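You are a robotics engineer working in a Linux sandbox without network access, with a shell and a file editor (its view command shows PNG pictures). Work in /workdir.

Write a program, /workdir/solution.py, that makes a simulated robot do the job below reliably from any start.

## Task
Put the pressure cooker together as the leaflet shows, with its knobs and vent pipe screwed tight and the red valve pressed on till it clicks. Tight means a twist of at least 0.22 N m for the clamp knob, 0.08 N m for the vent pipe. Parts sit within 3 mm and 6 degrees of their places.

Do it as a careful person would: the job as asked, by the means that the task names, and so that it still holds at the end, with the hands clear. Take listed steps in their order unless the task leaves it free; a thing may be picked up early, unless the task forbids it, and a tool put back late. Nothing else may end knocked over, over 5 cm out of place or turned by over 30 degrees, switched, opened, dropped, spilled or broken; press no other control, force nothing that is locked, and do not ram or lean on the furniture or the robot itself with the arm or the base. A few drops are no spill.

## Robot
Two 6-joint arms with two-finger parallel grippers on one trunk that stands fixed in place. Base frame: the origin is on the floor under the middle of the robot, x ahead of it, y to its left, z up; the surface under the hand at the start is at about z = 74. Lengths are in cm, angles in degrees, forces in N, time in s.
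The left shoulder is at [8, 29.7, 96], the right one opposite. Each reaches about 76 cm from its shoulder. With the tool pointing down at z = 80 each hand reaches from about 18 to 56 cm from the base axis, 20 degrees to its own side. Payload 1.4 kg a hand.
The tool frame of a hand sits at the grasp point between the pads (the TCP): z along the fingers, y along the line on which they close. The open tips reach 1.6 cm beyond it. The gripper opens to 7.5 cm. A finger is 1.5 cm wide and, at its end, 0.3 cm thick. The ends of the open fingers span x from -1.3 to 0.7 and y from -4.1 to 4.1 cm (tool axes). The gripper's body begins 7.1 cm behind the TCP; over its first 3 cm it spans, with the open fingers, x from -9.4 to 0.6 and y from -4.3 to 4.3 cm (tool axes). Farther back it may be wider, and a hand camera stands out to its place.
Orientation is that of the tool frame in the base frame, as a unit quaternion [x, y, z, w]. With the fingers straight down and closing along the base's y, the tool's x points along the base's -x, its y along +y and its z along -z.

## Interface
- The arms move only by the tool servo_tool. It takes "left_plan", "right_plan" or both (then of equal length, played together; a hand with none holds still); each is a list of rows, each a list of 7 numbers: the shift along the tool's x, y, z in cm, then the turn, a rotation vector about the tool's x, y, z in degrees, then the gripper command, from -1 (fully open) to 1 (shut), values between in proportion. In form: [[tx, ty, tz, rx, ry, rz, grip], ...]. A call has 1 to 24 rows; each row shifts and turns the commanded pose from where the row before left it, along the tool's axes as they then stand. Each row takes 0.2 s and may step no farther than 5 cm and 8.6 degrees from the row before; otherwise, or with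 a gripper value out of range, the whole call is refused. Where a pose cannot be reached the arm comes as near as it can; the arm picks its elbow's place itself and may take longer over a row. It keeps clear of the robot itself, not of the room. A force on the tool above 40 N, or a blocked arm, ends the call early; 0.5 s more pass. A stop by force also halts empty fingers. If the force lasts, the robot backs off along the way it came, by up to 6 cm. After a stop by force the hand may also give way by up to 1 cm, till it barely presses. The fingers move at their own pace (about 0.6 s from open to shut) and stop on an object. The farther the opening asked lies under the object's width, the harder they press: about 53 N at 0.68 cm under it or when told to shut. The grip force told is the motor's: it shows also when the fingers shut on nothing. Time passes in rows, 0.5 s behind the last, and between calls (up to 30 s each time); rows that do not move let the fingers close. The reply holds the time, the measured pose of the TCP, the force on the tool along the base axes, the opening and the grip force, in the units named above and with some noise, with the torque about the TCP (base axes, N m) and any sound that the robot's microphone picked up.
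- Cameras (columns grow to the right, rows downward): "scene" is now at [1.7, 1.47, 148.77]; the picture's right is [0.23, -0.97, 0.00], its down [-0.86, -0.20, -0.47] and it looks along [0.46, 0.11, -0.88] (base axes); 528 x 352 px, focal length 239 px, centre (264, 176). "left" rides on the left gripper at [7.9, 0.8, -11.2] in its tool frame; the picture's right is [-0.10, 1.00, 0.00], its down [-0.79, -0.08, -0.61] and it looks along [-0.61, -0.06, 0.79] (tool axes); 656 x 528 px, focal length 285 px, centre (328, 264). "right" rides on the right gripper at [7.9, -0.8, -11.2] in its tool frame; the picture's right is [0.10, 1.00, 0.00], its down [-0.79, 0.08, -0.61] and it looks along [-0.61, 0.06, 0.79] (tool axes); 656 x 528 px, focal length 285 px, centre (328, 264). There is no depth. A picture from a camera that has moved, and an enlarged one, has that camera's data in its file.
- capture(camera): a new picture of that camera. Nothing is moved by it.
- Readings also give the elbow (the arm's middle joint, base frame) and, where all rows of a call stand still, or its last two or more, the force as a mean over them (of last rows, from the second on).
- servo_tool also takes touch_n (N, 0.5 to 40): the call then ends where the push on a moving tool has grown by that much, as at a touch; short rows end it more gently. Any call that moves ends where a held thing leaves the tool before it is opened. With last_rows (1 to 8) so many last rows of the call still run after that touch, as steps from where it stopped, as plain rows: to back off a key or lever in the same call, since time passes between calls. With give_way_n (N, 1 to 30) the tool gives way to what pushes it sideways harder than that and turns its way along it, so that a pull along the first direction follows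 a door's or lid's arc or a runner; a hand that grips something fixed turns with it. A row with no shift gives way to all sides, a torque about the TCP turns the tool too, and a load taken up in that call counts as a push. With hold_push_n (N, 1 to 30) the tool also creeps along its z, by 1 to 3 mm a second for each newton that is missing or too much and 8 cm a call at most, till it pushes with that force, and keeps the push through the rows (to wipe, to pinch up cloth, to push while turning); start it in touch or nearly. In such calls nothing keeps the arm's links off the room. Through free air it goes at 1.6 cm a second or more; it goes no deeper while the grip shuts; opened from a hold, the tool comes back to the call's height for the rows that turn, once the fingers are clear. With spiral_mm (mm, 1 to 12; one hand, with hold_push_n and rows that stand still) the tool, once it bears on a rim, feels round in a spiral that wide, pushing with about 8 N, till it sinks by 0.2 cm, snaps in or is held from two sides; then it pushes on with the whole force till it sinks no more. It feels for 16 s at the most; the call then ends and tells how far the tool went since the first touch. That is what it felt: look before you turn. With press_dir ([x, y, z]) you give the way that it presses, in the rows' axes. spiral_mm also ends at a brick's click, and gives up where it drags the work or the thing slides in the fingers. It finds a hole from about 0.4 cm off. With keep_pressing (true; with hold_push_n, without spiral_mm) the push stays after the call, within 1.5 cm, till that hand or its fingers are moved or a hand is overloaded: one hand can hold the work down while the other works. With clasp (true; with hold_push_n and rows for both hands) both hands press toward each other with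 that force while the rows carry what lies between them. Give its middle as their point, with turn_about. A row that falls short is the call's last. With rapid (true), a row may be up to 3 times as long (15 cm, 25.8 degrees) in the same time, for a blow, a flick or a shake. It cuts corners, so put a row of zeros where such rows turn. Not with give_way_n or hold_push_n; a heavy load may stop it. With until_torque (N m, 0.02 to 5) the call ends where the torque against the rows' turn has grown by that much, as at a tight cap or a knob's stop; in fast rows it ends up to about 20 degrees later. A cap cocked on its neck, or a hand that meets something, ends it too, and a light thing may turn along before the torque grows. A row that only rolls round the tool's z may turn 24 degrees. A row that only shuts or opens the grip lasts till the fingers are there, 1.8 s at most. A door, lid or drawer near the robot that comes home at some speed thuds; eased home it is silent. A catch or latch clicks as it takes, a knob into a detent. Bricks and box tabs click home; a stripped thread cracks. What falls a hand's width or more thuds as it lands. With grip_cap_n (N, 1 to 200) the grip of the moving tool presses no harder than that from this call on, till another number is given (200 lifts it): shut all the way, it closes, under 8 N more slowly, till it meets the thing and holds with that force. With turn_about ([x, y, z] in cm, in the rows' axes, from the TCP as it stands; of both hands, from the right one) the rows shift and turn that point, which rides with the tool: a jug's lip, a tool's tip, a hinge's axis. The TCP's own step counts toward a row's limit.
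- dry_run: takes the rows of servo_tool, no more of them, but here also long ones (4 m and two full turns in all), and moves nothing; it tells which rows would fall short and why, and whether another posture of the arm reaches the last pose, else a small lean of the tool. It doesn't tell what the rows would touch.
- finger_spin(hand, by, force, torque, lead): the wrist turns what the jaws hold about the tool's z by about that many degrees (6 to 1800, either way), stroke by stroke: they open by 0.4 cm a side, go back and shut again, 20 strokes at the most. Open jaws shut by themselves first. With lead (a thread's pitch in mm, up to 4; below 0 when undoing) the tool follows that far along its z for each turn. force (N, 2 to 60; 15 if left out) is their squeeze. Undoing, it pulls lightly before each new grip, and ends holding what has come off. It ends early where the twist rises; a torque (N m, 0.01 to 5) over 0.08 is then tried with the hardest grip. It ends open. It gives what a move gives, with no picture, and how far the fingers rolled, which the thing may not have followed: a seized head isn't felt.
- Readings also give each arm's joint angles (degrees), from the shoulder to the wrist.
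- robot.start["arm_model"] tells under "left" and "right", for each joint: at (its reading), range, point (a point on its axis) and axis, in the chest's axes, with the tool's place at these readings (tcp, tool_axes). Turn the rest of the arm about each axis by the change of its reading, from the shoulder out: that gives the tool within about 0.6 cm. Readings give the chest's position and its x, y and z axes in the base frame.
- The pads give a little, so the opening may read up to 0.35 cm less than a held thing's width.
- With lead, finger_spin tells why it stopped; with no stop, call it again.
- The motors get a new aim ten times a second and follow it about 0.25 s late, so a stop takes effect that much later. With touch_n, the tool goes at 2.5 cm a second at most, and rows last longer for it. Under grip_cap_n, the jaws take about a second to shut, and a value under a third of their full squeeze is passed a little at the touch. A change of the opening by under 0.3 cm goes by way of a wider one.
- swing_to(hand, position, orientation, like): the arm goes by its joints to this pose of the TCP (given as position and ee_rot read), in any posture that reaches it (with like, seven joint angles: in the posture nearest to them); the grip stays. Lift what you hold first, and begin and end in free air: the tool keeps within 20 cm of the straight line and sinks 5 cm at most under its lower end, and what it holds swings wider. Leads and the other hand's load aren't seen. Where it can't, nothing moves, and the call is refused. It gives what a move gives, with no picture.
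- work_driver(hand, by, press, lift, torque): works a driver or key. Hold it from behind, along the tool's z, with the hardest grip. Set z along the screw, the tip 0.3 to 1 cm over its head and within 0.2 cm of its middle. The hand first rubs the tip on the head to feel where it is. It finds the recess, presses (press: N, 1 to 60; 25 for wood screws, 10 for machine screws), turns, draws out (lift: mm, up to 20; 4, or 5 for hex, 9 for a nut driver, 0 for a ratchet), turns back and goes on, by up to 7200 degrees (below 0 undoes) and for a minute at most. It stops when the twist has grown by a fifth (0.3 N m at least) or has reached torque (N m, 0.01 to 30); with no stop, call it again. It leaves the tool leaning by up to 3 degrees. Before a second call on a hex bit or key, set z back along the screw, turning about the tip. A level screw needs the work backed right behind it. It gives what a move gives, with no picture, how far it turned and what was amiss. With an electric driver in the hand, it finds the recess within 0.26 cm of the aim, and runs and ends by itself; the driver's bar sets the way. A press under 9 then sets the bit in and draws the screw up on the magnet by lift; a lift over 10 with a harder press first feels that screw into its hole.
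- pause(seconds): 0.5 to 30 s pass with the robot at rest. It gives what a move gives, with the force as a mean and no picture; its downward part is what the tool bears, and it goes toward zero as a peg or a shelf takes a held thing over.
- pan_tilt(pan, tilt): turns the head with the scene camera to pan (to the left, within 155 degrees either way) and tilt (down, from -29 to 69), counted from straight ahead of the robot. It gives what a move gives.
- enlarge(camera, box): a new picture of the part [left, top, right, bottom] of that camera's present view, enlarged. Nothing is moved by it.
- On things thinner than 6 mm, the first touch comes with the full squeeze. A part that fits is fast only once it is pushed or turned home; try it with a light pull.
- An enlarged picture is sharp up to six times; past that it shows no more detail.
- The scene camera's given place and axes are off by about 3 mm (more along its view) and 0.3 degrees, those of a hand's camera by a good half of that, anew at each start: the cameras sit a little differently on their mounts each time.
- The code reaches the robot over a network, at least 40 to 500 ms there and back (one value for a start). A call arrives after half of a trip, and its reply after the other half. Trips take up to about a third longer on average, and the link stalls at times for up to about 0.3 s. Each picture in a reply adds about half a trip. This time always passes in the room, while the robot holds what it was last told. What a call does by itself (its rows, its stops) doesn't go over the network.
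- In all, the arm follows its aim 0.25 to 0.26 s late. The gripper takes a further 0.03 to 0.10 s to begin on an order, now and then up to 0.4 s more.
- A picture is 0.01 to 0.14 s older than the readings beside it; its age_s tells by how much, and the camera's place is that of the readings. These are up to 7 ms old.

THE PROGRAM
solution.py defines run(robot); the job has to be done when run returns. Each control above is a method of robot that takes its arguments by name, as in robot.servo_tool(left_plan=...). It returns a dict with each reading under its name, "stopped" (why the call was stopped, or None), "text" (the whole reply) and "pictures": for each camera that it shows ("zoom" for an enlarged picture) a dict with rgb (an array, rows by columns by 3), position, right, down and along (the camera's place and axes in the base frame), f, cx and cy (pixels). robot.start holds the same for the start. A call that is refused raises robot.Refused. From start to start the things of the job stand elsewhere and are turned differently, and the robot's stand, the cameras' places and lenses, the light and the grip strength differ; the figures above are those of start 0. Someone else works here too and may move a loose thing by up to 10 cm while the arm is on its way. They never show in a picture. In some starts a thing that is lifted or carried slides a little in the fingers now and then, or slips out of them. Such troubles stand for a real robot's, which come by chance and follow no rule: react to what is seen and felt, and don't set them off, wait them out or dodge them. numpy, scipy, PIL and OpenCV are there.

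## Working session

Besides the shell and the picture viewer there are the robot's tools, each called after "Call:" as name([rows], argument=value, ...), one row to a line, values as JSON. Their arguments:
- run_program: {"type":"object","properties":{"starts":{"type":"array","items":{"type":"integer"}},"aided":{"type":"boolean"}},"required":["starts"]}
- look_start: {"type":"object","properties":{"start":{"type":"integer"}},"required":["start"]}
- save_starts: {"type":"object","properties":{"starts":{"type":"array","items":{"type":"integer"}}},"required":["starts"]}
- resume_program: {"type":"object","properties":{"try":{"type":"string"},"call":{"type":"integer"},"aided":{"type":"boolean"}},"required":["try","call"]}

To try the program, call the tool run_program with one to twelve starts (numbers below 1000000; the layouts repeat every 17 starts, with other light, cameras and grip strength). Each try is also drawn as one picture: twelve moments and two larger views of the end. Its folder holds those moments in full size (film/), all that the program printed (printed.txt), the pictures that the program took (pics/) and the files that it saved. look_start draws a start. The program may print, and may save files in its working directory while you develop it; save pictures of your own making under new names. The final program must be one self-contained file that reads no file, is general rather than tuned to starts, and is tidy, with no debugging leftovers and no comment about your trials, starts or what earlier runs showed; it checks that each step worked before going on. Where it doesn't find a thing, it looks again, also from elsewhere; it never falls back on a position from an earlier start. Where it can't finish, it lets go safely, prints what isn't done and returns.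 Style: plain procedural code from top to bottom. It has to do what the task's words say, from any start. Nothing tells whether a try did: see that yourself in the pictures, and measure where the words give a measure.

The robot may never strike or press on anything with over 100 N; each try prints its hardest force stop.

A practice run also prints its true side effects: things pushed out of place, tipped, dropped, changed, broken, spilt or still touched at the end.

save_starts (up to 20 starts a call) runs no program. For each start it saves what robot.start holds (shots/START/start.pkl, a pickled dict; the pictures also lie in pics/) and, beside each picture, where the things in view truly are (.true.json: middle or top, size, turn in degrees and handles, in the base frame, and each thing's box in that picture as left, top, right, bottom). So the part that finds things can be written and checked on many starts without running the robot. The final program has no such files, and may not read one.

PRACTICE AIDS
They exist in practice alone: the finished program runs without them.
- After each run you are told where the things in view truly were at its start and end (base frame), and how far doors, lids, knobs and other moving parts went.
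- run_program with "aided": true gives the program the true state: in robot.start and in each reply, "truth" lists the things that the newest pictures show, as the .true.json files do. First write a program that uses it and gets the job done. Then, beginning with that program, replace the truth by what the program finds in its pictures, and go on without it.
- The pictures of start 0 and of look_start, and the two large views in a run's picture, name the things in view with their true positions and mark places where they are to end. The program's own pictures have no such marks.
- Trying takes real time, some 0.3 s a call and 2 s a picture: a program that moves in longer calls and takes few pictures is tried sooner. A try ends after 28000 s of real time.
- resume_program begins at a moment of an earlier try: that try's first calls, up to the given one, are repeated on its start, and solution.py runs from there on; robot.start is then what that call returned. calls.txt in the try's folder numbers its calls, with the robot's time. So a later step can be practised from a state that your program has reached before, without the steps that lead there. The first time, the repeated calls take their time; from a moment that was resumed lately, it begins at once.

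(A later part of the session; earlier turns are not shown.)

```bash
        use_grip(thing, MIDDLE_GRIPS[thing.kind])
    plans = [((plan_standing_up if small else plan_shifting)(job, arm, thing), arm)
             for arm in arms_for(job, thing.pose[:3, 3])]
    plans = sorted((plan for plan in plans if plan[0]), key=lambda plan: -plan[0][0])
    if plans:
        (worth, grip, T), arm = plans[0]
        dev_note(job, "set_aside", thing.kind, arm.side, round(worth, 2), "from tilt", round(lean_of(thing.pose)), "to", (T @ inv(grip))[:3, 3], "tilt", round(lean_of(T @ inv(grip))), "yaw", round(heading((T @ inv(grip))[:3, 0])), "tool", rotvec(thing.pose @ grip @ inv(tool_pose((0, 0, 0), 0, 0))), rotvec(T @ inv(tool_pose((0, 0, 0), 0, 0))))  # DEV
        pick(job, arm, thing, grip)
        set_down(job, arm, T)
    return bool(plans)
EOF
cat > src/g_screw.py <<'EOF'


# ---------------------------------------------------------------- screwing

# The twist (N m) at which a fast stroke ends, and the reading, which includes the wrist's own
# friction, at which a part is tight.
SNUG_TWIST = dict(knob=0.25, vent=0.12)
TIGHT_TWIST = dict(knob=0.34, vent=0.26)


def off_seat(job, name):
    """How far a part is beside its seat's axis, how high over the seat, and how much it leans."""
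    base, seat, _, _ = SEATS[name]
    relative = inv(job.things[base].pose @ seat) @ job.things[name].pose
    return norm(relative[:2, 3]), relative[2, 3], lean_of(relative)


def best_stroke(job, arm, thing):
    """The longest clockwise stroke that the arm has room for: its worth, lean, first and last spin."""
    table = ease_table(job, arm, thing, pose(thing.pose[:3, 3]), 0.5, rise=2.0)
    strokes = [(-999, 0, 0, 0)]
    for j, lean in enumerate(LEANS):
        free = np.flatnonzero(table[:, j] > 0.02)
        for run in np.split(free, np.flatnonzero(np.diff(free) > 1) + 1):
            if len(run) > 2:
                middle, half = SPINS[run].mean(), min(np.ptp(SPINS[run]), 180) / 2
                strokes.append((2 * half - 2 * lean, lean, middle + half, middle - half))
    return max(strokes)


def look_on_stud(job, arm, thing, doubt):
    pot = job.things["pot"]
    for spread in (doubt, 0.8):
        thing.doubt, pot.doubt = 0.5 * spread, spread
        if look(job, arm, [thing, pot], around(thing, 1.5)):
            return
    raise Upset(f"the {thing.kind} is not to be seen in its place")


def come_over(job, thing):
    """Brings the open fingers of the handier arm down round a mounted part; gives arm and stroke."""
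    worth, lean, first, last, side = max((*best_stroke(job, arm, thing), arm.side) for arm in job.arms.values())
    if first == last:
        raise Unfinished(f"neither hand can get at the {thing.kind}")
    arm, grip = job.arms[side], grip_on(thing, (first + last) / 2, lean)
    dev_note(job, "come_over", thing.kind, side, lean, first, last)  # DEV
    for other in job.arms.values():
        if other is not arm:
            park(job, other)
    set_gap(job, arm, opening_for(thing, 0.5))
    travel(job, arm, raised(arm, pose(thing.pose[:3, 3]) @ grip, thing.pose[2, 3] + thing.grip_height + 4.5))
    for height in (3, 0):
        look_on_stud(job, arm, thing, 0.3)
        if settle(job, arm, pose(thing.pose[:3, 3] + height * UP) @ grip, 0.15, touch_n=10):
            raise Upset(f"the fingers met something by the {thing.kind}")
    return arm, lean, first, last


def take_hold(job, arm, thing, spin, lean):
    """Swings the open fingers round a mounted part to a spin, looks, and shuts them on it."""
    was = spin_of(hand_pose(job, arm))
    spins = np.linspace(was, spin, int(abs(spin - was) / 8) + 2)
    move(job, arm, [pose(thing.pose[:3, 3]) @ grip_on(thing, s, lean) for s in spins])
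    look_on_stud(job, arm, thing, 0.25)
    learn_droop(job, arm)
    settle(job, arm, pose(thing.pose[:3, 3]) @ grip_on(thing, spin, lean), within=0.2)
    set_gap(job, arm, 0)
    if not holds(job, arm, thing):
        raise Upset(f"the fingers missed the {thing.kind}")


def turn(job, arm, about, angle, shift, **options):
    """Turns the hand about an upright axis, shifting it on the way."""
    start = hand_pose(job, arm)
    parts = np.linspace(0, 1, int(abs(angle) / 8) + 2)[1:]
    return move(job, arm, [shifted(turned(start, t * angle * UP, about), t * shift) for t in parts], **options)


def twist_on(job, arm):
    """The torque against a clockwise turn, as a mean while the hand stands still."""
    play(job, arm, [[0, 0, 0, 0, 0, 0, arm.grip]] * 5)
    return reading(job, arm, "wrist_torque")[2]


def creep_tight(job, arm, thing, most):
    """Turns on by small steps, feeling the twist after each; tells whether the part came tight."""
    start, axis, wanted, hard_steps = hand_pose(job, arm), thing.pose[:3, 3], TIGHT_TWIST[thing.kind], 0
    for angle in np.arange(3, most, 3.0):
        move(job, arm, [turned(start, -angle * UP, axis)])
        twist = twist_on(job, arm)
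        dev_note(job, "creep", angle, twist)  # DEV
        hard_steps += int(twist >= wanted) + int(twist >= wanted + 0.07)
        if hard_steps > 1:
            return True
    return False


def screw(job, name, grip, turns, tighten=False, snug=False):
    """Turns a part clockwise stroke by stroke till it has been wound by `turns` or comes snug.

    With `tighten` it goes on from there; tells whether the part came tight, or else snug.
    """
    thing = job.things[name]
    use_grip(thing, grip)
    arm, lean, first, last = come_over(job, thing)
    home, done = thing.pose[:3, 3].copy(), False
    while not done and thing.wound < 360 * turns:
        take_hold(job, arm, thing, first, lean)
        dev_screw(job, name)  # DEV
        start = spin_of(hand_pose(job, arm))
        if snug and off_seat(job, name)[1] < 0.35:
            done, snug = creep_tight(job, arm, thing, min(first - last, 50)), False
        else:
            back = (home - thing.pose[:3, 3]) * [1, 1, 0]
            snug = bool(turn(job, arm, thing.pose[:3, 3], last - first, back - 0.1 * UP,
                             until_torque=SNUG_TWIST[thing.kind] if grip is PIPE_GRIP else SNUG_TWIST["knob"]))
            done = snug and not tighten
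            if not snug:
                put(job, job.things["pot"], shifted(job.things["pot"].pose, back))
        thing.wound += start - spin_of(hand_pose(job, arm))
        set_gap(job, arm, opening_for(thing, 0.5))
    rise(job, arm, 4.5)
    learn_droop(job, arm)
    return done
EOF
cat > src/h_steps.py <<'EOF'


# ---------------------------------------------------------------- bringing the pot within reach

def pot_way(job, goal):
    """Poses that the pot goes through on its way to the goal."""
    pot = job.things["pot"]
    way = goal - pot.pose[:3, 3]
    return [shifted(pot.pose, t * way) for t in np.linspace(0, 1, int(norm(way) / 2) + 2)]


def in_the_way(job, goal, margin):
    """The loose things that the pot would come nearer to than `margin`, and than it is now."""
    pot, blocking = job.things["pot"], []
    for thing in job.things.values():
        if thing.found and thing.on is None and thing.kind not in ("board", "pot"):
            skin = apply(thing.pose, thing.shape.skin)
            rooms = [distance_to(Thing("pot", T), skin).min() for T in pot_way(job, goal)]
            if min(rooms) < min(margin, rooms[0] - 0.2) and norm(thing.pose[:2, 3] - pot.pose[:2, 3]) > 8:
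                blocking.append(thing)
    return blocking


def strain_at(job, place):
    """By how much the hands would have to stretch to work on a pot at that place."""
    left, right = job.arms["left"].foot, job.arms["right"].foot
    farthest = max(norm((place + offset - left)[:2]) for offset in ([0, -STUD_Y, 0], [PIN_X + 1, 0, 0]))
    return max(farthest - 54, 0) + max(norm((place - right)[:2]) - 56, 0)


def choose_pot_goal(job):
    """Where on the board both hands can work on the pot, with the least to clear out of its way."""
    start, middle = job.things["pot"].pose[:3, 3], job.things["board"].pose[:2, 3]
    half = BOARD_HALF - [8.6, 13]
    places = level_grid(middle - half, middle + half, start[2])[::5, ::5].reshape(-1, 3)
    best = (strain_at(job, start) - 1.5, start)
    for cost, place in sorted(((strain_at(job, p) + 0.05 * norm(p - start), p) for p in places), key=lambda c: c[0]):
        if cost < best[0]:
            cost += sum(0.8 if t.kind in SMALL_KINDS else 99 for t in in_the_way(job, place, 2.5))
            best = min(best, (cost, place), key=lambda c: c[0])
    return best[1]


def draw_pot(job):
    """Slides the pot to its goal over the board, with the shut fingers hooked inside its rim."""
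    pot = job.things["pot"]
    arm = min(job.arms.values(), key=lambda a: max(norm(p - a.foot) for p in (pot.pose[:3, 3], job.pot_goal)))
    set_gap(job, arm, 0)
    for height in (4.5, 2.5):
        way = (job.pot_goal - pot.pose[:3, 3]) * [1, 1, 0]
        inside = pot.pose[:3, 3] + 3.5 * unit(way) + (RING_SEAT - 0.8) * UP
        hooks = [tool_pose(inside, heading(inside + way / 2 - arm.foot), lean) for lean in LEANS[2:]]
        hook = next((T for T in hooks if min(joints_for(arm, shifted(T, s + 4.5 * UP))[1]
                                             for s in (0, way + 4 * unit(way))) > 1), hooks[-1])
        travel(job, arm, shifted(hook, height * UP))
        pot.doubt = 0.4
        if not look(job, arm, [pot]):
            raise Upset("the pot is not where it was")
    free = next((d for d in np.arange(0, 6, 0.1) if hand_room(job, shifted(hook, d * unit(way)), 0) < 0.1), 4)
    if move(job, arm, [hook], 1.0, touch_n=10):
        raise Upset("the fingers met the pot")
    end = shifted(hook, way + free * unit(way))
    if not move(job, arm, [end], 0.8):
        move(job, arm, [shifted(end, (end - hand_pose(job, arm))[:3, 3] * [1, 1, 0])], 0.8)
    put(job, pot, shifted(pot.pose, (hand_pose(job, arm)[:3, 3] - end[:3, 3] + way) * [1, 1, 0]))
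    back = shifted(hand_pose(job, arm), -2 * unit(way))
    move(job, arm, [back, shifted(back, 5 * UP)], 1.5)
    pot.doubt = 0.8
    look(job, arm, [pot], overhead=around(pot))
    dev_report(job, ["pot"])  # DEV


def pot_within_reach(job):
    """Takes the next step towards having the pot where the hands can work; tells if it is there."""
    pot = job.things["pot"]
    job.pot_goal = choose_pot_goal(job)
    dev_note(job, "pot", pot.pose[:3, 3], "goal", job.pot_goal)  # DEV
    if norm(job.pot_goal - pot.pose[:3, 3]) < 1:
        return True
    blocking = in_the_way(job, job.pot_goal, 2.5)
    if not blocking:
        draw_pot(job)
    elif not any(set_aside(job, thing) for thing in blocking):
        raise Unfinished(f"the {blocking[0].kind} is in the pot's way")
    return False


# ---------------------------------------------------------------- putting parts on

def upright_at(seat, like):
    """The seat's pose, spun about its axis to come as near as it can to the pose `like`."""
    return shifted(turned(like, turn_onto(like[:3, 2], seat[:3, 2])), seat[:3, 3] - like[:3, 3])


def over_seat(job, name, height):
    """The pose for the held part at a height over its seat."""
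    base, seat, _, _ = SEATS[name]
    goal = shifted(job.things[base].pose @ seat, height * UP)
    return goal if name == "lid" else upright_at(goal, job.things[name].pose)


def plan_carry(job, name):
    """The best way to take a part straight to its seat: ease, arm, grip and the part's pose there."""
    thing, (base, seat, clear, _) = job.things[name], SEATS[name]
    seat = shifted(job.things[base].pose @ seat, (name == "ring") * UP)
    leans = LEANS[1:6] if name == "valve" else LEANS
    plans = [(0, None, None, None)]
    for arm in arms_for(job, thing.pose[:3, 3], seat[:3, 3]):
        here = ease_table(job, arm, thing, thing.pose, leans=leans)
        there = ease_table(job, arm, thing, seat, 0.5, leans, clear + 1.1)
        if name == "lid":
            i, j = np.unravel_index((here * there).argmax(), here.shape)
            k = i
        else:
            j = (here.max(0) * there.max(0)).argmax()
            i, k = here[:, j].argmax(), there[:, j].argmax()
        plans.append((here[i, j] * there[k, j], arm, grip_on(thing, SPINS[i], leans[j]),
                      job.things[base].pose @ SEATS[name][1] @ level_pose((0, 0, 0), SPINS[k] - SPINS[i])))
        dev_note(job, "plan", name, arm.side, round(here[i, j], 2), round(there[k, j], 2), "lean", leans[j], "yaw", round(spin_of(thing.pose @ plans[-1][2])), "to", round(spin_of(plans[-1][3] @ plans[-1][2])), "best there", round(there.max(), 2))  # DEV
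        if plans[-1][0] > 0.3:
            break
    return max(plans, key=lambda plan: plan[0])


def look_at_work(job, arm, name):
    """Sees the held part and what it goes on, from the hand and from above."""
    thing, pot, base = job.things[name], job.things["pot"], job.things[SEATS[name][0]]
    overhead = np.vstack([around(pot, 0), around(thing, 0)])
    for doubt in (0.15, 0.7):
        base.doubt = 0.06
        thing.doubt = pot.doubt = doubt
        if holds(job, arm, thing) and look(job, arm, [thing, pot], close_up_of(thing, 1.5), overhead,
                                           also=[base] * (base is not pot)):
            return
    raise Upset(f"the {name} or the pot is not where it should be")


def line_up(job, arm, name, height, within=0.1):
    """Holds the part at a height over its seat, by sight."""
    for attempt in range(6):
        goal = over_seat(job, name, height)
        miss = twist_between(goal, arm.held.pose)
        dev_note(job, "line_up", name, height, "miss", miss[:3], np.degrees(miss[3:]))  # DEV
        if attempt and norm(miss[:2]) < within + 0.01 * attempt and abs(miss[2]) < 0.3 and norm(miss[3:]) < 0.02:
            return
        settle(job, arm, goal @ inv(arm.hold), within, touch_n=8)
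        look_at_work(job, arm, name)


def lower(job, arm, name, height):
    """Lowers the held part to a height over its seat, or till it bears on something."""
    stop = move(job, arm, [over_seat(job, name, height) @ inv(arm.hold)], 0.4, touch_n=8)
    lack = off_seat(job, name)[1] - height
    if stop and lack > 0.45:
        move(job, arm, [shifted(hand_pose(job, arm), -lack * UP)], 0.4, touch_n=8)
    dev_note(job, "lowered", name, np.array(off_seat(job, name)), reading(job, arm, "wrist_force"))  # DEV


def slip_over(job, arm, name):
    """Gets the held part over its stud, pin or rim and lowers it to where it rests."""
    _, _, clear, rest = SEATS[name]
    for _ in range(4):
        line_up(job, arm, name, clear + 0.6)
        if name == "basket":
            line_up(job, arm, name, 1.5)
        lower(job, arm, name, {"ring": 0.2, "valve": 0.4}.get(name, rest - 0.1))
        if off_seat(job, name)[1] < max(clear - 0.3, 0.6):
            return
        rise(job, arm, 1.2)
        look_at_work(job, arm, name)
    raise Upset(f"the {name} does not go on")


def has_clicked(job):
    return any(sound in line for line in job.heard for sound in ("snap", "click"))


def press_home(job, arm):
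    """Presses the gripped valve straight down till it clicks, or bears more than that should take."""
    start = hand_pose(job, arm)
    for depth in np.arange(0.3, 3.5, 0.3):
        if has_clicked(job) or reading(job, arm, "wrist_force")[2] > 26:
            break
        move(job, arm, [shifted(start, -depth * UP)], 0.3)
        dev_note(job, "press", round(depth, 1), reading(job, arm, "wrist_force"))  # DEV
    move(job, arm, [hand_pose(job, arm)])


def is_on(job, name):
    """Whether the part, as last seen, sits on its seat, or on the thread that leads down to it."""
    beside, height, lean = off_seat(job, name)
    _, _, clear, rest = SEATS[name]
    if rest:
        return beside < 0.35 and -0.3 < height < clear - 0.3 and lean < 12
    if name == "valve":
        return beside < 0.5 and height < 0.8 and lean < 20
    yaw = wrap(heading(job.things["lid"].pose[:3, 0]) - heading(job.things["pot"].pose[:3, 0])) * (name == "lid")
    return beside < 0.24 and abs(height) < 0.28 and abs(yaw) < 3 and lean < (5 if name == "weight" else 1.5)


def see_mounted(job, arm, name):
    """Looks at a part that has just been let go, and takes note of whether it is on."""
    thing, pot = job.things[name], job.things["pot"]
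    thing.on, thing.doubt, pot.doubt = None, 0.3, 0.2
    seen = look(job, arm, [thing, pot], close_up_of(thing, 1.5), around(pot))
    dev_note(job, "mounted", name, seen, np.array(off_seat(job, name)), is_on(job, name)); dev_report(job, [thing.kind, "pot"])  # DEV
    if seen and is_on(job, name):
        thing.on = job.things[SEATS[name][0]]
    return thing.on is not None


def put_on(job, name):
    """Takes the next step towards having a part on its seat; tells whether it is there."""
    thing, (base, _, clear, rest) = job.things[name], SEATS[name]
    if thing.on is None and thing.kind in SMALL_KINDS and is_on(job, name):
        thing.on = job.things[base]
    if thing.on:
        return True
    use_grip(thing, GRIPS[thing.kind])
    if thing.kind in SMALL_KINDS and lean_of(thing.pose) > 3:
        thing.pose = thing.pose @ level_pose((0, 0, 0), heading(thing.pose[2, :2]))
    ease, arm, grip, seated = plan_carry(job, name)
    if ease < 0.04 / (1 + 9 * job.shifts.count(name)):
        job.shifts.append(name)
        neighbours = [t for t in job.things.values() if t.kind in SMALL_KINDS and t.on is None
                      and norm(t.pose[:3, 3] - thing.pose[:3, 3]) < thing.shape.size + 6]
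        if any(set_aside(job, t) for t in dict.fromkeys([thing, *neighbours])):
            return False
        if ease <= 0:
            raise Unfinished(f"neither hand can take up the {name}")
        use_grip(thing, GRIPS[thing.kind])
    pick(job, arm, thing, grip)
    thing.wound, job.heard = 0.0, []
    travel(job, arm, shifted(seated, (clear + 1.6) * UP) @ inv(arm.hold))
    look_at_work(job, arm, name)
    slip_over(job, arm, name)
    if name == "valve":
        press_home(job, arm)
    let_go(job, arm)
    thing.pose = over_seat(job, name, rest)
    return see_mounted(job, arm, name)


# ---------------------------------------------------------------- the steps of the leaflet

def put_in_pot(job, name):
    return pot_within_reach(job) and put_on(job, name)


def tighten_knobs(job, _):
    """Runs one knob most of the way down first, so that the other does not tilt the lid."""
    if job.things["left knob"].wound < 360 * 4:
        screw(job, "left knob", GRIPS["knob"], 4.3)
    for name, snug in (("right knob", False), ("left knob", False), ("right knob", True)):
        if not screw(job, name, GRIPS["knob"], 12, tighten=True, snug=snug):
            raise Unfinished(f"the {name} does not come tight")
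    for name in ("left knob", "right knob"):
        job.things[name].pose = over_seat(job, name, 0)
    return True


def tighten_vent(job, name):
    """Runs the vent down by its thin pipe, where the fingers have room, and tightens it by its body."""
    if job.things[name].wound < 360 * 3:
        screw(job, name, PIPE_GRIP, 4.2)
    if not screw(job, name, GRIPS["vent"], 7, tighten=True, snug=True):
        raise Unfinished(f"the {name} does not come tight")
    job.things[name].pose = over_seat(job, name, 0)
    return True


def fit_valve(job, name):
    """Puts the valve on; grips and presses it again if it has not clicked or sits askew."""
    if not put_on(job, name):
        return False
    valve = job.things[name]
    for attempt in range(5):
        _, height, lean = off_seat(job, name)
        if height < 0.25 and lean < 3.5 and (has_clicked(job) or attempt):
            return True
        use_grip(valve, GRIPS["valve"])
        arm, tool_lean, first, last = come_over(job, valve)
        take_hold(job, arm, valve, (first, last)[attempt % 2], tool_lean)
        job.heard = [] if height >= 0.25 else job.heard
        press_home(job, arm)
        let_go(job, arm)
        if not see_mounted(job, arm, name):
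            return False
    raise Unfinished("the valve does not sit straight")


STEPS = [
    ("basket put in", put_in_pot, "basket"),
    ("ring laid in", put_in_pot, "ring"),
    ("lid put on", put_in_pot, "lid"),
    ("left knob put on", put_on, "left knob"),
    ("right knob put on", put_on, "right knob"),
    ("knobs tightened", tighten_knobs, "pot"),
    ("vent pipe put on", put_on, "vent pipe"),
    ("vent pipe tightened", tighten_vent, "vent pipe"),
    ("valve pressed on", fit_valve, "valve"),
    ("weight put on", put_on, "weight"),
]
EOF
cat > src/z_main.py <<'EOF'


def carry_out(job, step, name, rounds=14):
    """Repeats a step, each time after a fresh survey, till it has worked."""
    needed, job.doubted, trouble = [job.things["pot"], job.things[name]], [], "it would not work"
    for _ in range(rounds):
        try:
            free_hands(job)
            survey(job, needed)
            if not all(thing.found for thing in needed):
                raise Unfinished(f"the {name} or the pot is nowhere to be seen")
            dev_checkpoint(job, DEV.calls)  # DEV
            if step(job, name):
                return
        except (Upset, job.robot.Refused) as upset:
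            trouble = str(upset)
            print(f"Trying again: {trouble}.")
            for arm in job.arms.values():
                arm.spread = arm.spread + np.diag((0.3 * ERROR_SPREAD) ** 2)
    raise Unfinished(trouble)


def run(robot):
    job = SimpleNamespace(robot=robot, now=robot.start, things={}, heard=[], shifts=[], doubted=[])
    resumed = dev_resume(robot)  # DEV
    if resumed: job = resumed  # DEV
    else:  # DEV
      job.todo = [title for title, _, _ in STEPS]  # DEV
      job.arms = {side: make_arm(robot.start, side) for side in ("left", "right")}
    try:
        if not resumed:  # DEV
          get_bearings(job)
        for title, step, name in STEPS:
            if title not in job.todo: continue  # DEV
            carry_out(job, step, name)
            job.todo.remove(title)
            dev_note(job, "DONE", title)  # DEV
            if name == "lid":
                del job.things["basket"], job.things["ring"]
        print("The cooker is assembled.")
    except (Unfinished, Upset, robot.Refused) as trouble:
        print(f"Stopped: {trouble}. Not done: {', '.join(job.todo)}.")
    try:
        free_hands(job)
        for arm in job.arms.values():
            park(job, arm)
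    except (Upset, robot.Refused) as trouble:
        print(f"The hands could not be taken clear: {trouble}.")
    dev_final(job)  # DEV
EOF
python3 - <<'EOF'
p='/workdir/src/y_dev.py'; s=open(p).read()
a=s.index("def dev_screw"); b=s.index("def dev_found")
s=s[:a]+'''def dev_screw(job, name):
    t = job.things[name]; pot = job.things['pot']; tr = dev_truth(job)
    o = min(tr.get(t.kind, [None]), key=lambda o: o and norm(t.pose[:3, 3] - o['centre'])); p = tr.get('pot', [None])[0]
    dev_note(job, f'stroke {name} {t.wound:.0f} off', np.array(off_seat(job, name)), 'pot', pot.pose[:2, 3], round(heading(pot.pose[:3, 0]), 1), *(['TRUE', o['foot_top_z'][0], 'tilt', o['tilt'], 'rel yaw', wrap(o['yaw'] - p['yaw'])] if o and p else []))
def dev_survey(job, views):
    T = [t for t in job.things.values() if t.found]
    dev_note(job, 'SURVEY', ' '.join(f"{n}:" + (f"{t.pose[0, 3]:.1f},{t.pose[1, 3]:.1f},{t.pose[2, 3]:.1f}" + (f"/{lean_of(t.pose):.0f}" if lean_of(t.pose) > 3 else '') + (f"y{heading(t.pose[:3, 0]):.0f}" if t.kind in ('pot', 'lid') else '') if t.found else 'MISSING') for n, t in job.things.items() if t.on is None))
    dev_save('survey', [dev_overlay(v, T) for v in views[::-1]])
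    if getattr(DEV, 'cands', None): dev_save('cands', [np.pad(c, ((0, 220 - len(c)), (0, 0), (0, 0))) for c in DEV.cands]); DEV.cands = []
def dev_final(job):
    job.now = {**job.now, **job.robot.capture(camera='scene')}
    print('FINAL', [(o['name'].split()[-1], o['centre'], o['yaw'], o['tilt']) for o in job.now.get('truth') or [] if o['centre'][0] < 75 and abs(o['centre'][1]) < 65], 'real', round(time.time() - DEV.t0), 'cpu', round(time.process_time()))
'''+s[b:]
s=s.replace("keep=True","keep=False")
s=s.replace("    for t in job.things.values(): t.on = new.get(id(t.on)); del t._old\n","    for t in job.things.values(): t.on = new.get(id(t.on)); del t._old\n    job.doubted = []\n")
open(p,'w').write(s)
EOF
python3 build.py --lib; python3 build.py; python3 -m pyflakes solution.py 2>/dev/null | head
```

```text
2059 lines
2059 lines
```

```bash
cd /workdir; wc -l src/*.py; cat build.py
```

```text
   107 src/a_geom.py
   166 src/b_models.py
   224 src/c_vision.py
   246 src/d_arm.py
    87 src/dv.py
   170 src/e_look.py
   309 src/e_search.py
    42 src/exp_base.py
   262 src/f_hand.py
   124 src/g_screw.py
   303 src/h_steps.py
    36 src/kin0.py
    28 src/models_dev.py
    99 src/y_dev.py
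    49 src/z_main.py
  2252 total
import glob,sys,re
final='--final' in sys.argv
main=[a for a in sys.argv[1:] if a.endswith('.py')]
files=sorted(glob.glob('/workdir/src/[a-x]_*.py'))+([] if final else ['/workdir/src/y_dev.py'])+(main or ['/workdir/src/z_main.py'])
s=''.join(open(f).read() for f in files)
if final: s=''.join(l for l in s.splitlines(True) if not l.rstrip().endswith('# DEV'))
compile(s,'solution.py','exec')
open('/workdir/solution.py' if '--lib' not in sys.argv else '/workdir/lib.py','w').write(s)
print(len(s.splitlines()),'lines')
```

```bash
cd /workdir; cat src/a_geom.py src/b_models.py
```

```text
"""Assembles the pressure cooker: basket, ring, lid, clamp knobs, vent pipe, valve, weight.

Lengths are in cm and angles in degrees unless a name says otherwise.  Poses are 4x4 matrices.
Things are found by fitting the edges of simple solid models to the camera pictures.
"""
from functools import lru_cache
from types import SimpleNamespace

import cv2
import numpy as np
from scipy.spatial.transform import Rotation

UP = np.array([0.0, 0.0, 1.0])


# ---------------------------------------------------------------- geometry

def unit(v):
    v = np.asarray(v, float)
    return v / (np.linalg.norm(v, axis=-1, keepdims=True) + 1e-12)


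def norm(v):
    return float(np.linalg.norm(v))


def wrap(angle, period=360):
    return (angle + period / 2) % period - period / 2


def heading(v):
    return float(np.degrees(np.arctan2(v[1], v[0])))


def toward(angle):
    return np.array([np.cos(np.radians(angle)), np.sin(np.radians(angle)), 0.0])


def angle_between(a, b):
    return float(np.degrees(np.arccos(np.clip(unit(a) @ unit(b), -1, 1))))


def rot(vector):
    """Rotation matrix of a rotation vector in degrees."""
    return cv2.Rodrigues(np.radians(np.asarray(vector, float)))[0]


def rotvec(matrix):
    return Rotation.from_matrix(matrix[:3, :3]).as_rotvec(degrees=True)


def turn_onto(a, b):
    """The shortest rotation vector that takes direction a to direction b."""
    axis = np.cross(a, b)
    return unit(axis if norm(axis) > 1e-9 else [1, 0, 0]) * angle_between(a, b)


def pose(position=(0, 0, 0), rotation=None):
    T = np.eye(4)
    T[:3, 3] = position
    if rotation is not None:
        T[:3, :3] = rotation
    return T


def level_pose(position, yaw=0.0):
    return pose(position, rot([0, 0, yaw]))


def tool_pose(position, yaw, lean):
    """Fingers down and closing level, leaning by `lean` so that they point out towards `yaw`."""
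    return pose(position, rot([0, 0, yaw]) @ rot([0, -lean, 0]) @ np.diag([-1.0, 1.0, -1.0]))


def inv(T):
    return pose(-T[:3, :3].T @ T[:3, 3], T[:3, :3].T)


def apply(T, points):
    return np.asarray(points, float) @ T[:3, :3].T + T[:3, 3]


def shifted(T, shift):
    return pose(T[:3, 3] + shift, T[:3, :3])


def turned(T, vector, about=None):
    about = T[:3, 3] if about is None else np.asarray(about, float)
    R = rot(vector)
    return pose(about + R @ (T[:3, 3] - about), R @ T[:3, :3])


def twisted(T, twist):
    """A pose shifted by the first three numbers and turned by the last three (radians)."""
    return shifted(turned(T, np.degrees(twist[3:])), twist[:3])


def twist_between(A, B):
    return np.r_[B[:3, 3] - A[:3, 3], np.radians(rotvec(B @ inv(A)))]


def blend(A, B, t):
    return twisted(A, t * twist_between(A, B))


def lean_of(T):
    return angle_between(T[:3, 2], UP)


# ---------------------------------------------------------------- models of the things

TABLE_Z, BOARD_Z, SLAT_Z = 74.0, 75.2, 76.0
BOARD_HALF = np.array([17.0, 44.0])
TABLE_MARGIN = 4.0                      # the table's front edge lies this far before the board's
STUD_Y, STUD_TOP = 10.38, 12.54          # in the pot's frame: origin under its middle, studs on y
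BASKET_SEAT, RING_SEAT, LID_SEAT = 0.5, 9.48, 9.68
PIN_X, PIN_TOP, DOME_Z, LUG_TOP = 4.41, 3.4, 2.35, 1.06   # in the lid's frame: brass stud on +x
RING_RADIUS = 8.2
SIDES = (-1, 1)

# For each part: what it is mounted on, its seat in that thing's frame, the height over the seat at
# which it clears what it goes over, and the height at which it comes to rest when it is let go.
SEATS = {
    "basket": ("pot", pose(BASKET_SEAT * UP), 9.4, 0),
    "ring": ("pot", pose(RING_SEAT * UP), 0.5, 0),
    "lid": ("pot", pose(LID_SEAT * UP), 2.35, 0),
    "left knob": ("pot", pose([0, STUD_Y, LID_SEAT + LUG_TOP]), 1.8, 0.7),
    "right knob": ("pot", pose([0, -STUD_Y, LID_SEAT + LUG_TOP]), 1.8, 0.7),
    "vent pipe": ("lid", pose([PIN_X, 0, DOME_Z + 0.05]), 1.1, 0.33),
    "valve": ("lid", pose([-PIN_X, 0, DOME_Z]), 1.0, 0),
    "weight": ("vent pipe", pose(2.3 * UP), 1.62, 0),
}


def make_shape(profiles=(), circles=(), walls=(), lines=(), blocks=(), plates=()):
    """A solid of turned profiles (x, y, [(r, z)...]) and boxes (middle, half size, rounding).

    Circles (x, y, r, z), the contours of walls (x, y, r, low, high) and of blocks, and lines are
    the edges looked for in pictures.  Plates only hide and stand in the way.
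    """
    cones = [(x, y, r0, z0, r1, z1 + 0.004 * (z1 == z0)) for x, y, profile in profiles
             for (r0, z0), (r1, z1) in zip(profile, profile[1:])]
    blocks, plates = ([(np.array(m, float), np.array(h, float), r) for m, h, r in boxes]
                      for boxes in (blocks, plates))
    skin = [middle + half * np.array(corner) - half
            for middle, half, _ in blocks + plates for corner in np.ndindex(3, 3, 3)]
    skin += [(x + r * np.cos(a), y + r * np.sin(a), z) for x, y, profile in profiles
             for r, z in profile for a in np.linspace(0, 2 * np.pi, 7 + int(3 * r))[1:]]
    return SimpleNamespace(cones=np.array(cones, float).reshape(-1, 6), circles=list(circles),
                           walls=list(walls), lines=list(lines), blocks=blocks, plates=plates,
                           skin=np.array(skin), size=np.linalg.norm(skin, axis=1).max(),
                           middle=(np.min(skin, 0) + np.max(skin, 0))[2] / 2 * UP)


def round_shape(profile, circles, walls=()):
    return make_shape([(0, 0, profile)], [(0, 0, *c) for c in circles], [(0, 0, *w) for w in walls])


SHAPES = {
    "board": make_shape(blocks=[((0, 0, -0.6), (*BOARD_HALF, 0.6), 0.2)]),
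    "pot": make_shape(
        profiles=[(0, 0, [(0, 0), (7.96, 0), (7.96, 8.93), (9.07, 8.93), (9.07, 9.84), (8.9, 9.84),
                          (8.7, 9.46), (7.68, 9.46), (7.68, 0.3), (0, 0.3)])]
        + [(0, s * STUD_Y, [(0.38, 9.4), (0.38, 12.45), (0.31, STUD_TOP), (0, STUD_TOP)]) for s in SIDES],
        circles=[(0, 0, 9.07, 9.84), (0, 0, 7.68, 9.47), (0, 0, 9.07, 8.93)]
        + [(0, s * STUD_Y, 0.31, STUD_TOP) for s in SIDES],
        walls=[(0, 0, 9.07, 8.93, 9.84), (0, 0, 7.96, 1, 8.9)]
        + [(0, s * STUD_Y, 0.38, 9.5, 12.45) for s in SIDES],
        blocks=[((0, s * 10.39, 8.82), (1.58, 1.58, 0.57), 0.27) for s in SIDES]
        + [((0, s * 10.32, 6.2), (2.35, 2.42, 0.61), 0.41) for s in SIDES]),
    "lid": make_shape(
        profiles=[(0, 0, [(0, 0), (7.4, 0), (7.4, 0.55), (8.84, 0.55), (8.84, 1.1), (7.9, 1.1),
                          (6.8, 1.9), (5, 2.32), (0.88, 2.37), (0.88, 3.5), (1.59, 3.98),
                          (1.59, 5.2), (1.3, 5.5), (0, 5.5)])]
        + [(s * PIN_X, 0, [(0.28, 2.3), (0.28, 3.2), (0.2, 3.3), (0, 3.3)]) for s in SIDES],
        circles=[(0, 0, 8.84, 1.1), (0, 0, 8.84, 0.55), (0, 0, 7.9, 1.12), (0, 0, 1.59, 3.98),
                 (0, 0, 1.3, 5.5), (0, 0, 0.88, 2.39), (PIN_X, 0, 0.2, 3.47), (-PIN_X, 0, 0.32, 3.31)]
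        + [(0, s * STUD_Y, 0.53, LUG_TOP) for s in SIDES],
        walls=[(0, 0, 1.59, 3.98, 5.2), (0, 0, 0.88, 2.4, 3.5),
               (PIN_X, 0, 0.29, 2.4, 3.3), (-PIN_X, 0, 0.38, 2.4, 3.15)],
        lines=[((-1.56, 11.94 * s, z), (1.56, 11.94 * s, z)) for s in SIDES for z in (0.55, LUG_TOP)]
        + [((1.56 * t, 9 * s, z), (1.56 * t, 11.94 * s, z))
           for s in SIDES for t in SIDES for z in (0.55, LUG_TOP)],
        plates=[((0, s * 10.27, 0.8), (1.56, 1.67, 0.25), 0) for s in SIDES]),
    "basket": round_shape(
        [(0, 0), (7.2, 0), (7.2, 4.8), (7, 4.8), (7, 0.3), (0.35, 0.3), (0.35, 6), (1.1, 6),
         (1.1, 7.6), (0.9, 7.8), (0, 7.8)],
        [(7.2, 4.8), (7, 4.8), (1.1, 6), (0.9, 7.8)], [(1.1, 6, 7.6)]),
    "ring": round_shape(
        [(8.6, 0), (8.6, 0.8), (7.72, 0.8), (7.72, 0), (8.6, 0)],
        [(8.6, 0.8), (7.72, 0.8), (8.6, 0), (7.72, 0)]),
    "knob": round_shape(
        [(0, 0), (0.97, 0), (0.97, 0.77), (1.74, 0.77), (1.74, 2.55), (0, 2.55)],
        [(0.45, 0), (0.97, 0), (1.74, 0.77), (1.74, 2.55), (0.43, 2.55)],
        [(0.97, 0, 0.77), (1.74, 0.77, 2.55)]),
    "vent": round_shape(
        [(0, 0), (1.13, 0), (1.13, 1.57), (0.34, 1.57), (0.34, 3.82), (0.27, 3.92), (0, 3.92)],
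        [(0.4, 0), (1.13, 0), (1.13, 1.57), (0.34, 1.58), (0.27, 3.92)],
        [(1.13, 0, 1.57), (0.34, 1.57, 3.82)]),
    "valve": round_shape(
        [(0, 0), (0.88, 0), (0.88, 1.63), (0.71, 1.87), (0, 1.87)],
        [(0.45, 0), (0.88, 0), (0.88, 0.97), (0.88, 1.63), (0.71, 1.87)], [(0.88, 0, 1.63)]),
    "weight": round_shape(
        [(0, 0), (1.39, 0), (1.39, 2.55), (1.13, 2.87), (0, 2.87)],
        [(0.45, 0), (1.39, 0), (1.39, 1.65), (1.39, 2.55), (1.13, 2.87)], [(1.39, 0, 2.55)]),
}

# Colours, as weights of the logarithms of red, green and blue and the least sum of these.
TINTS = dict(board=((-1, 1, 0), 0.12), ring=((1, -1, 0), 0.42), valve=((1, -1, 0), 0.42),
             vent=((0.5, 0.5, -1), 0.35))

# Where a thing is gripped: the width between the fingers, the height over its foot, and how far
# out along the fingers that point lies.  Small parts are turned over with a grip at their middle.
GRIPS = dict(basket=(2.2, 7.0, 0.7), ring=(0.8, 1.0, 0.7), lid=(3.1, 4.9, 0.7), knob=(3.5, 2.0, 0.7),
             vent=(2.25, 1.45, 0.7), valve=(1.8, 1.4, 0.7), weight=(2.75, 1.9, 0.7))
MIDDLE_GRIPS = dict(knob=(3.5, 1.66, 0.9), vent=(2.25, 0.95, 1.1), valve=(1.8, 0.95, 1.1), weight=(2.75, 1.45, 0.9))
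PIPE_GRIP = (0.7, 3.1, 0.7)
SMALL_KINDS = tuple(MIDDLE_GRIPS)

# The hand, in the tool frame: the middle of the pads, cuts through a finger (z, x from, x to,
# thickness), and the outer and inner outline of an open finger as the hand's camera sees it.
FULL_GAP = 7.5
PAD = np.array([-0.15, 0.0, 0.7])
FINGER_CUTS = np.array([(-5.7, -5.5, 0.7, 2.5), (-2, -2.8, 0.7, 0.9), (0, -1.3, 0.65, 0.5), (1.6, -0.4, 0.4, 0.35)])
FINGER_OUTLINES = (np.array([(0.4, 4.15, 1.5), (0.62, 4.19, 0), (0.7, 4.61, -2), (0.7, 5.52, -4)]),
                   np.array([(-0.51, 3.75, 1.5), (-1.85, 3.75, 0), (-4.51, 3.75, -4.2)]))
SHAPES["fingers"] = make_shape(
    lines=[(a * [1, s, 1], b * [1, s, 1]) for line in FINGER_OUTLINES for a, b in zip(line, line[1:]) for s in SIDES],
    plates=[((-4.4, 0, -9), (5, 4.3, 2), 0)])


class Thing:
    """A thing in the room: `doubt` is how far it may be from `pose`, `on` what it is mounted on,
    `wound` by how many degrees it has been screwed down."""

    def __init__(self, kind, where, doubt=0.08):
        self.kind, self.shape, self.pose, self.doubt = kind, SHAPES[kind], where, doubt
        self.width, self.grip_height, self.grip_depth = GRIPS.get(kind, (0, 0, 0))
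        self.on, self.found, self.score, self.seen, self.wound = None, False, 0.0, 0, 0.0


def finger_points(gap, side):
    """Points all over a finger, in the tool frame."""
    points = []
    for z in np.r_[-5.7, -4.5, -3.5, np.linspace(-2.6, 1.6, 8)]:
        first, last, thickness = (np.interp(z, FINGER_CUTS[:, 0], column) for column in FINGER_CUTS.T[1:])
        points += [(x, gap / 2, z) for x in (first, last)]
        points += [(x, gap / 2 + thickness, z) for x in np.linspace(first, last, 4)]
    return np.array(points) * [1, side, 1]


@lru_cache(maxsize=64)
def hand_balls(gap):
    """The hand with its camera as rows of (x, y, z, radius) in the tool frame."""
    balls = [(8.6, 0, -12.2, 3.2), (4, 0, -12.5, 1.2), (-4.4, 0, -12, 4), (-4.4, 0, -17, 4)]
    balls += [(x, y, -8, 1.8) for x in (-1, -4.4, -7.8) for y in np.linspace(-1, 1, 4) * (gap / 2 + 1)]
    return np.array(balls + [(*p, 0) for side in SIDES for p in finger_points(gap, side)], float)


def distance_to(thing, points):
    """Distances from points in the room to a thing's surface."""
    local = apply(inv(thing.pose), points)
    nearest = np.full(len(local), 99.0)
    if len(thing.shape.cones):
        x, y, r0, z0, r1, z1 = thing.shape.cones.T
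        r, z = np.hypot(local[:, :1] - x, local[:, 1:2] - y) - r0, local[:, 2:] - z0
        t = np.clip((r * (r1 - r0) + z * (z1 - z0)) / ((r1 - r0) ** 2 + (z1 - z0) ** 2), 0, 1)
        nearest = np.hypot(r - t * (r1 - r0), z - t * (z1 - z0)).min(1)
    for middle, half, _ in thing.shape.blocks + thing.shape.plates:
        beyond = np.abs(local - middle) - half
        nearest = np.minimum(nearest, np.linalg.norm(np.maximum(beyond, 0), axis=1)
                             + np.minimum(beyond.max(1), 0))
    return nearest
```

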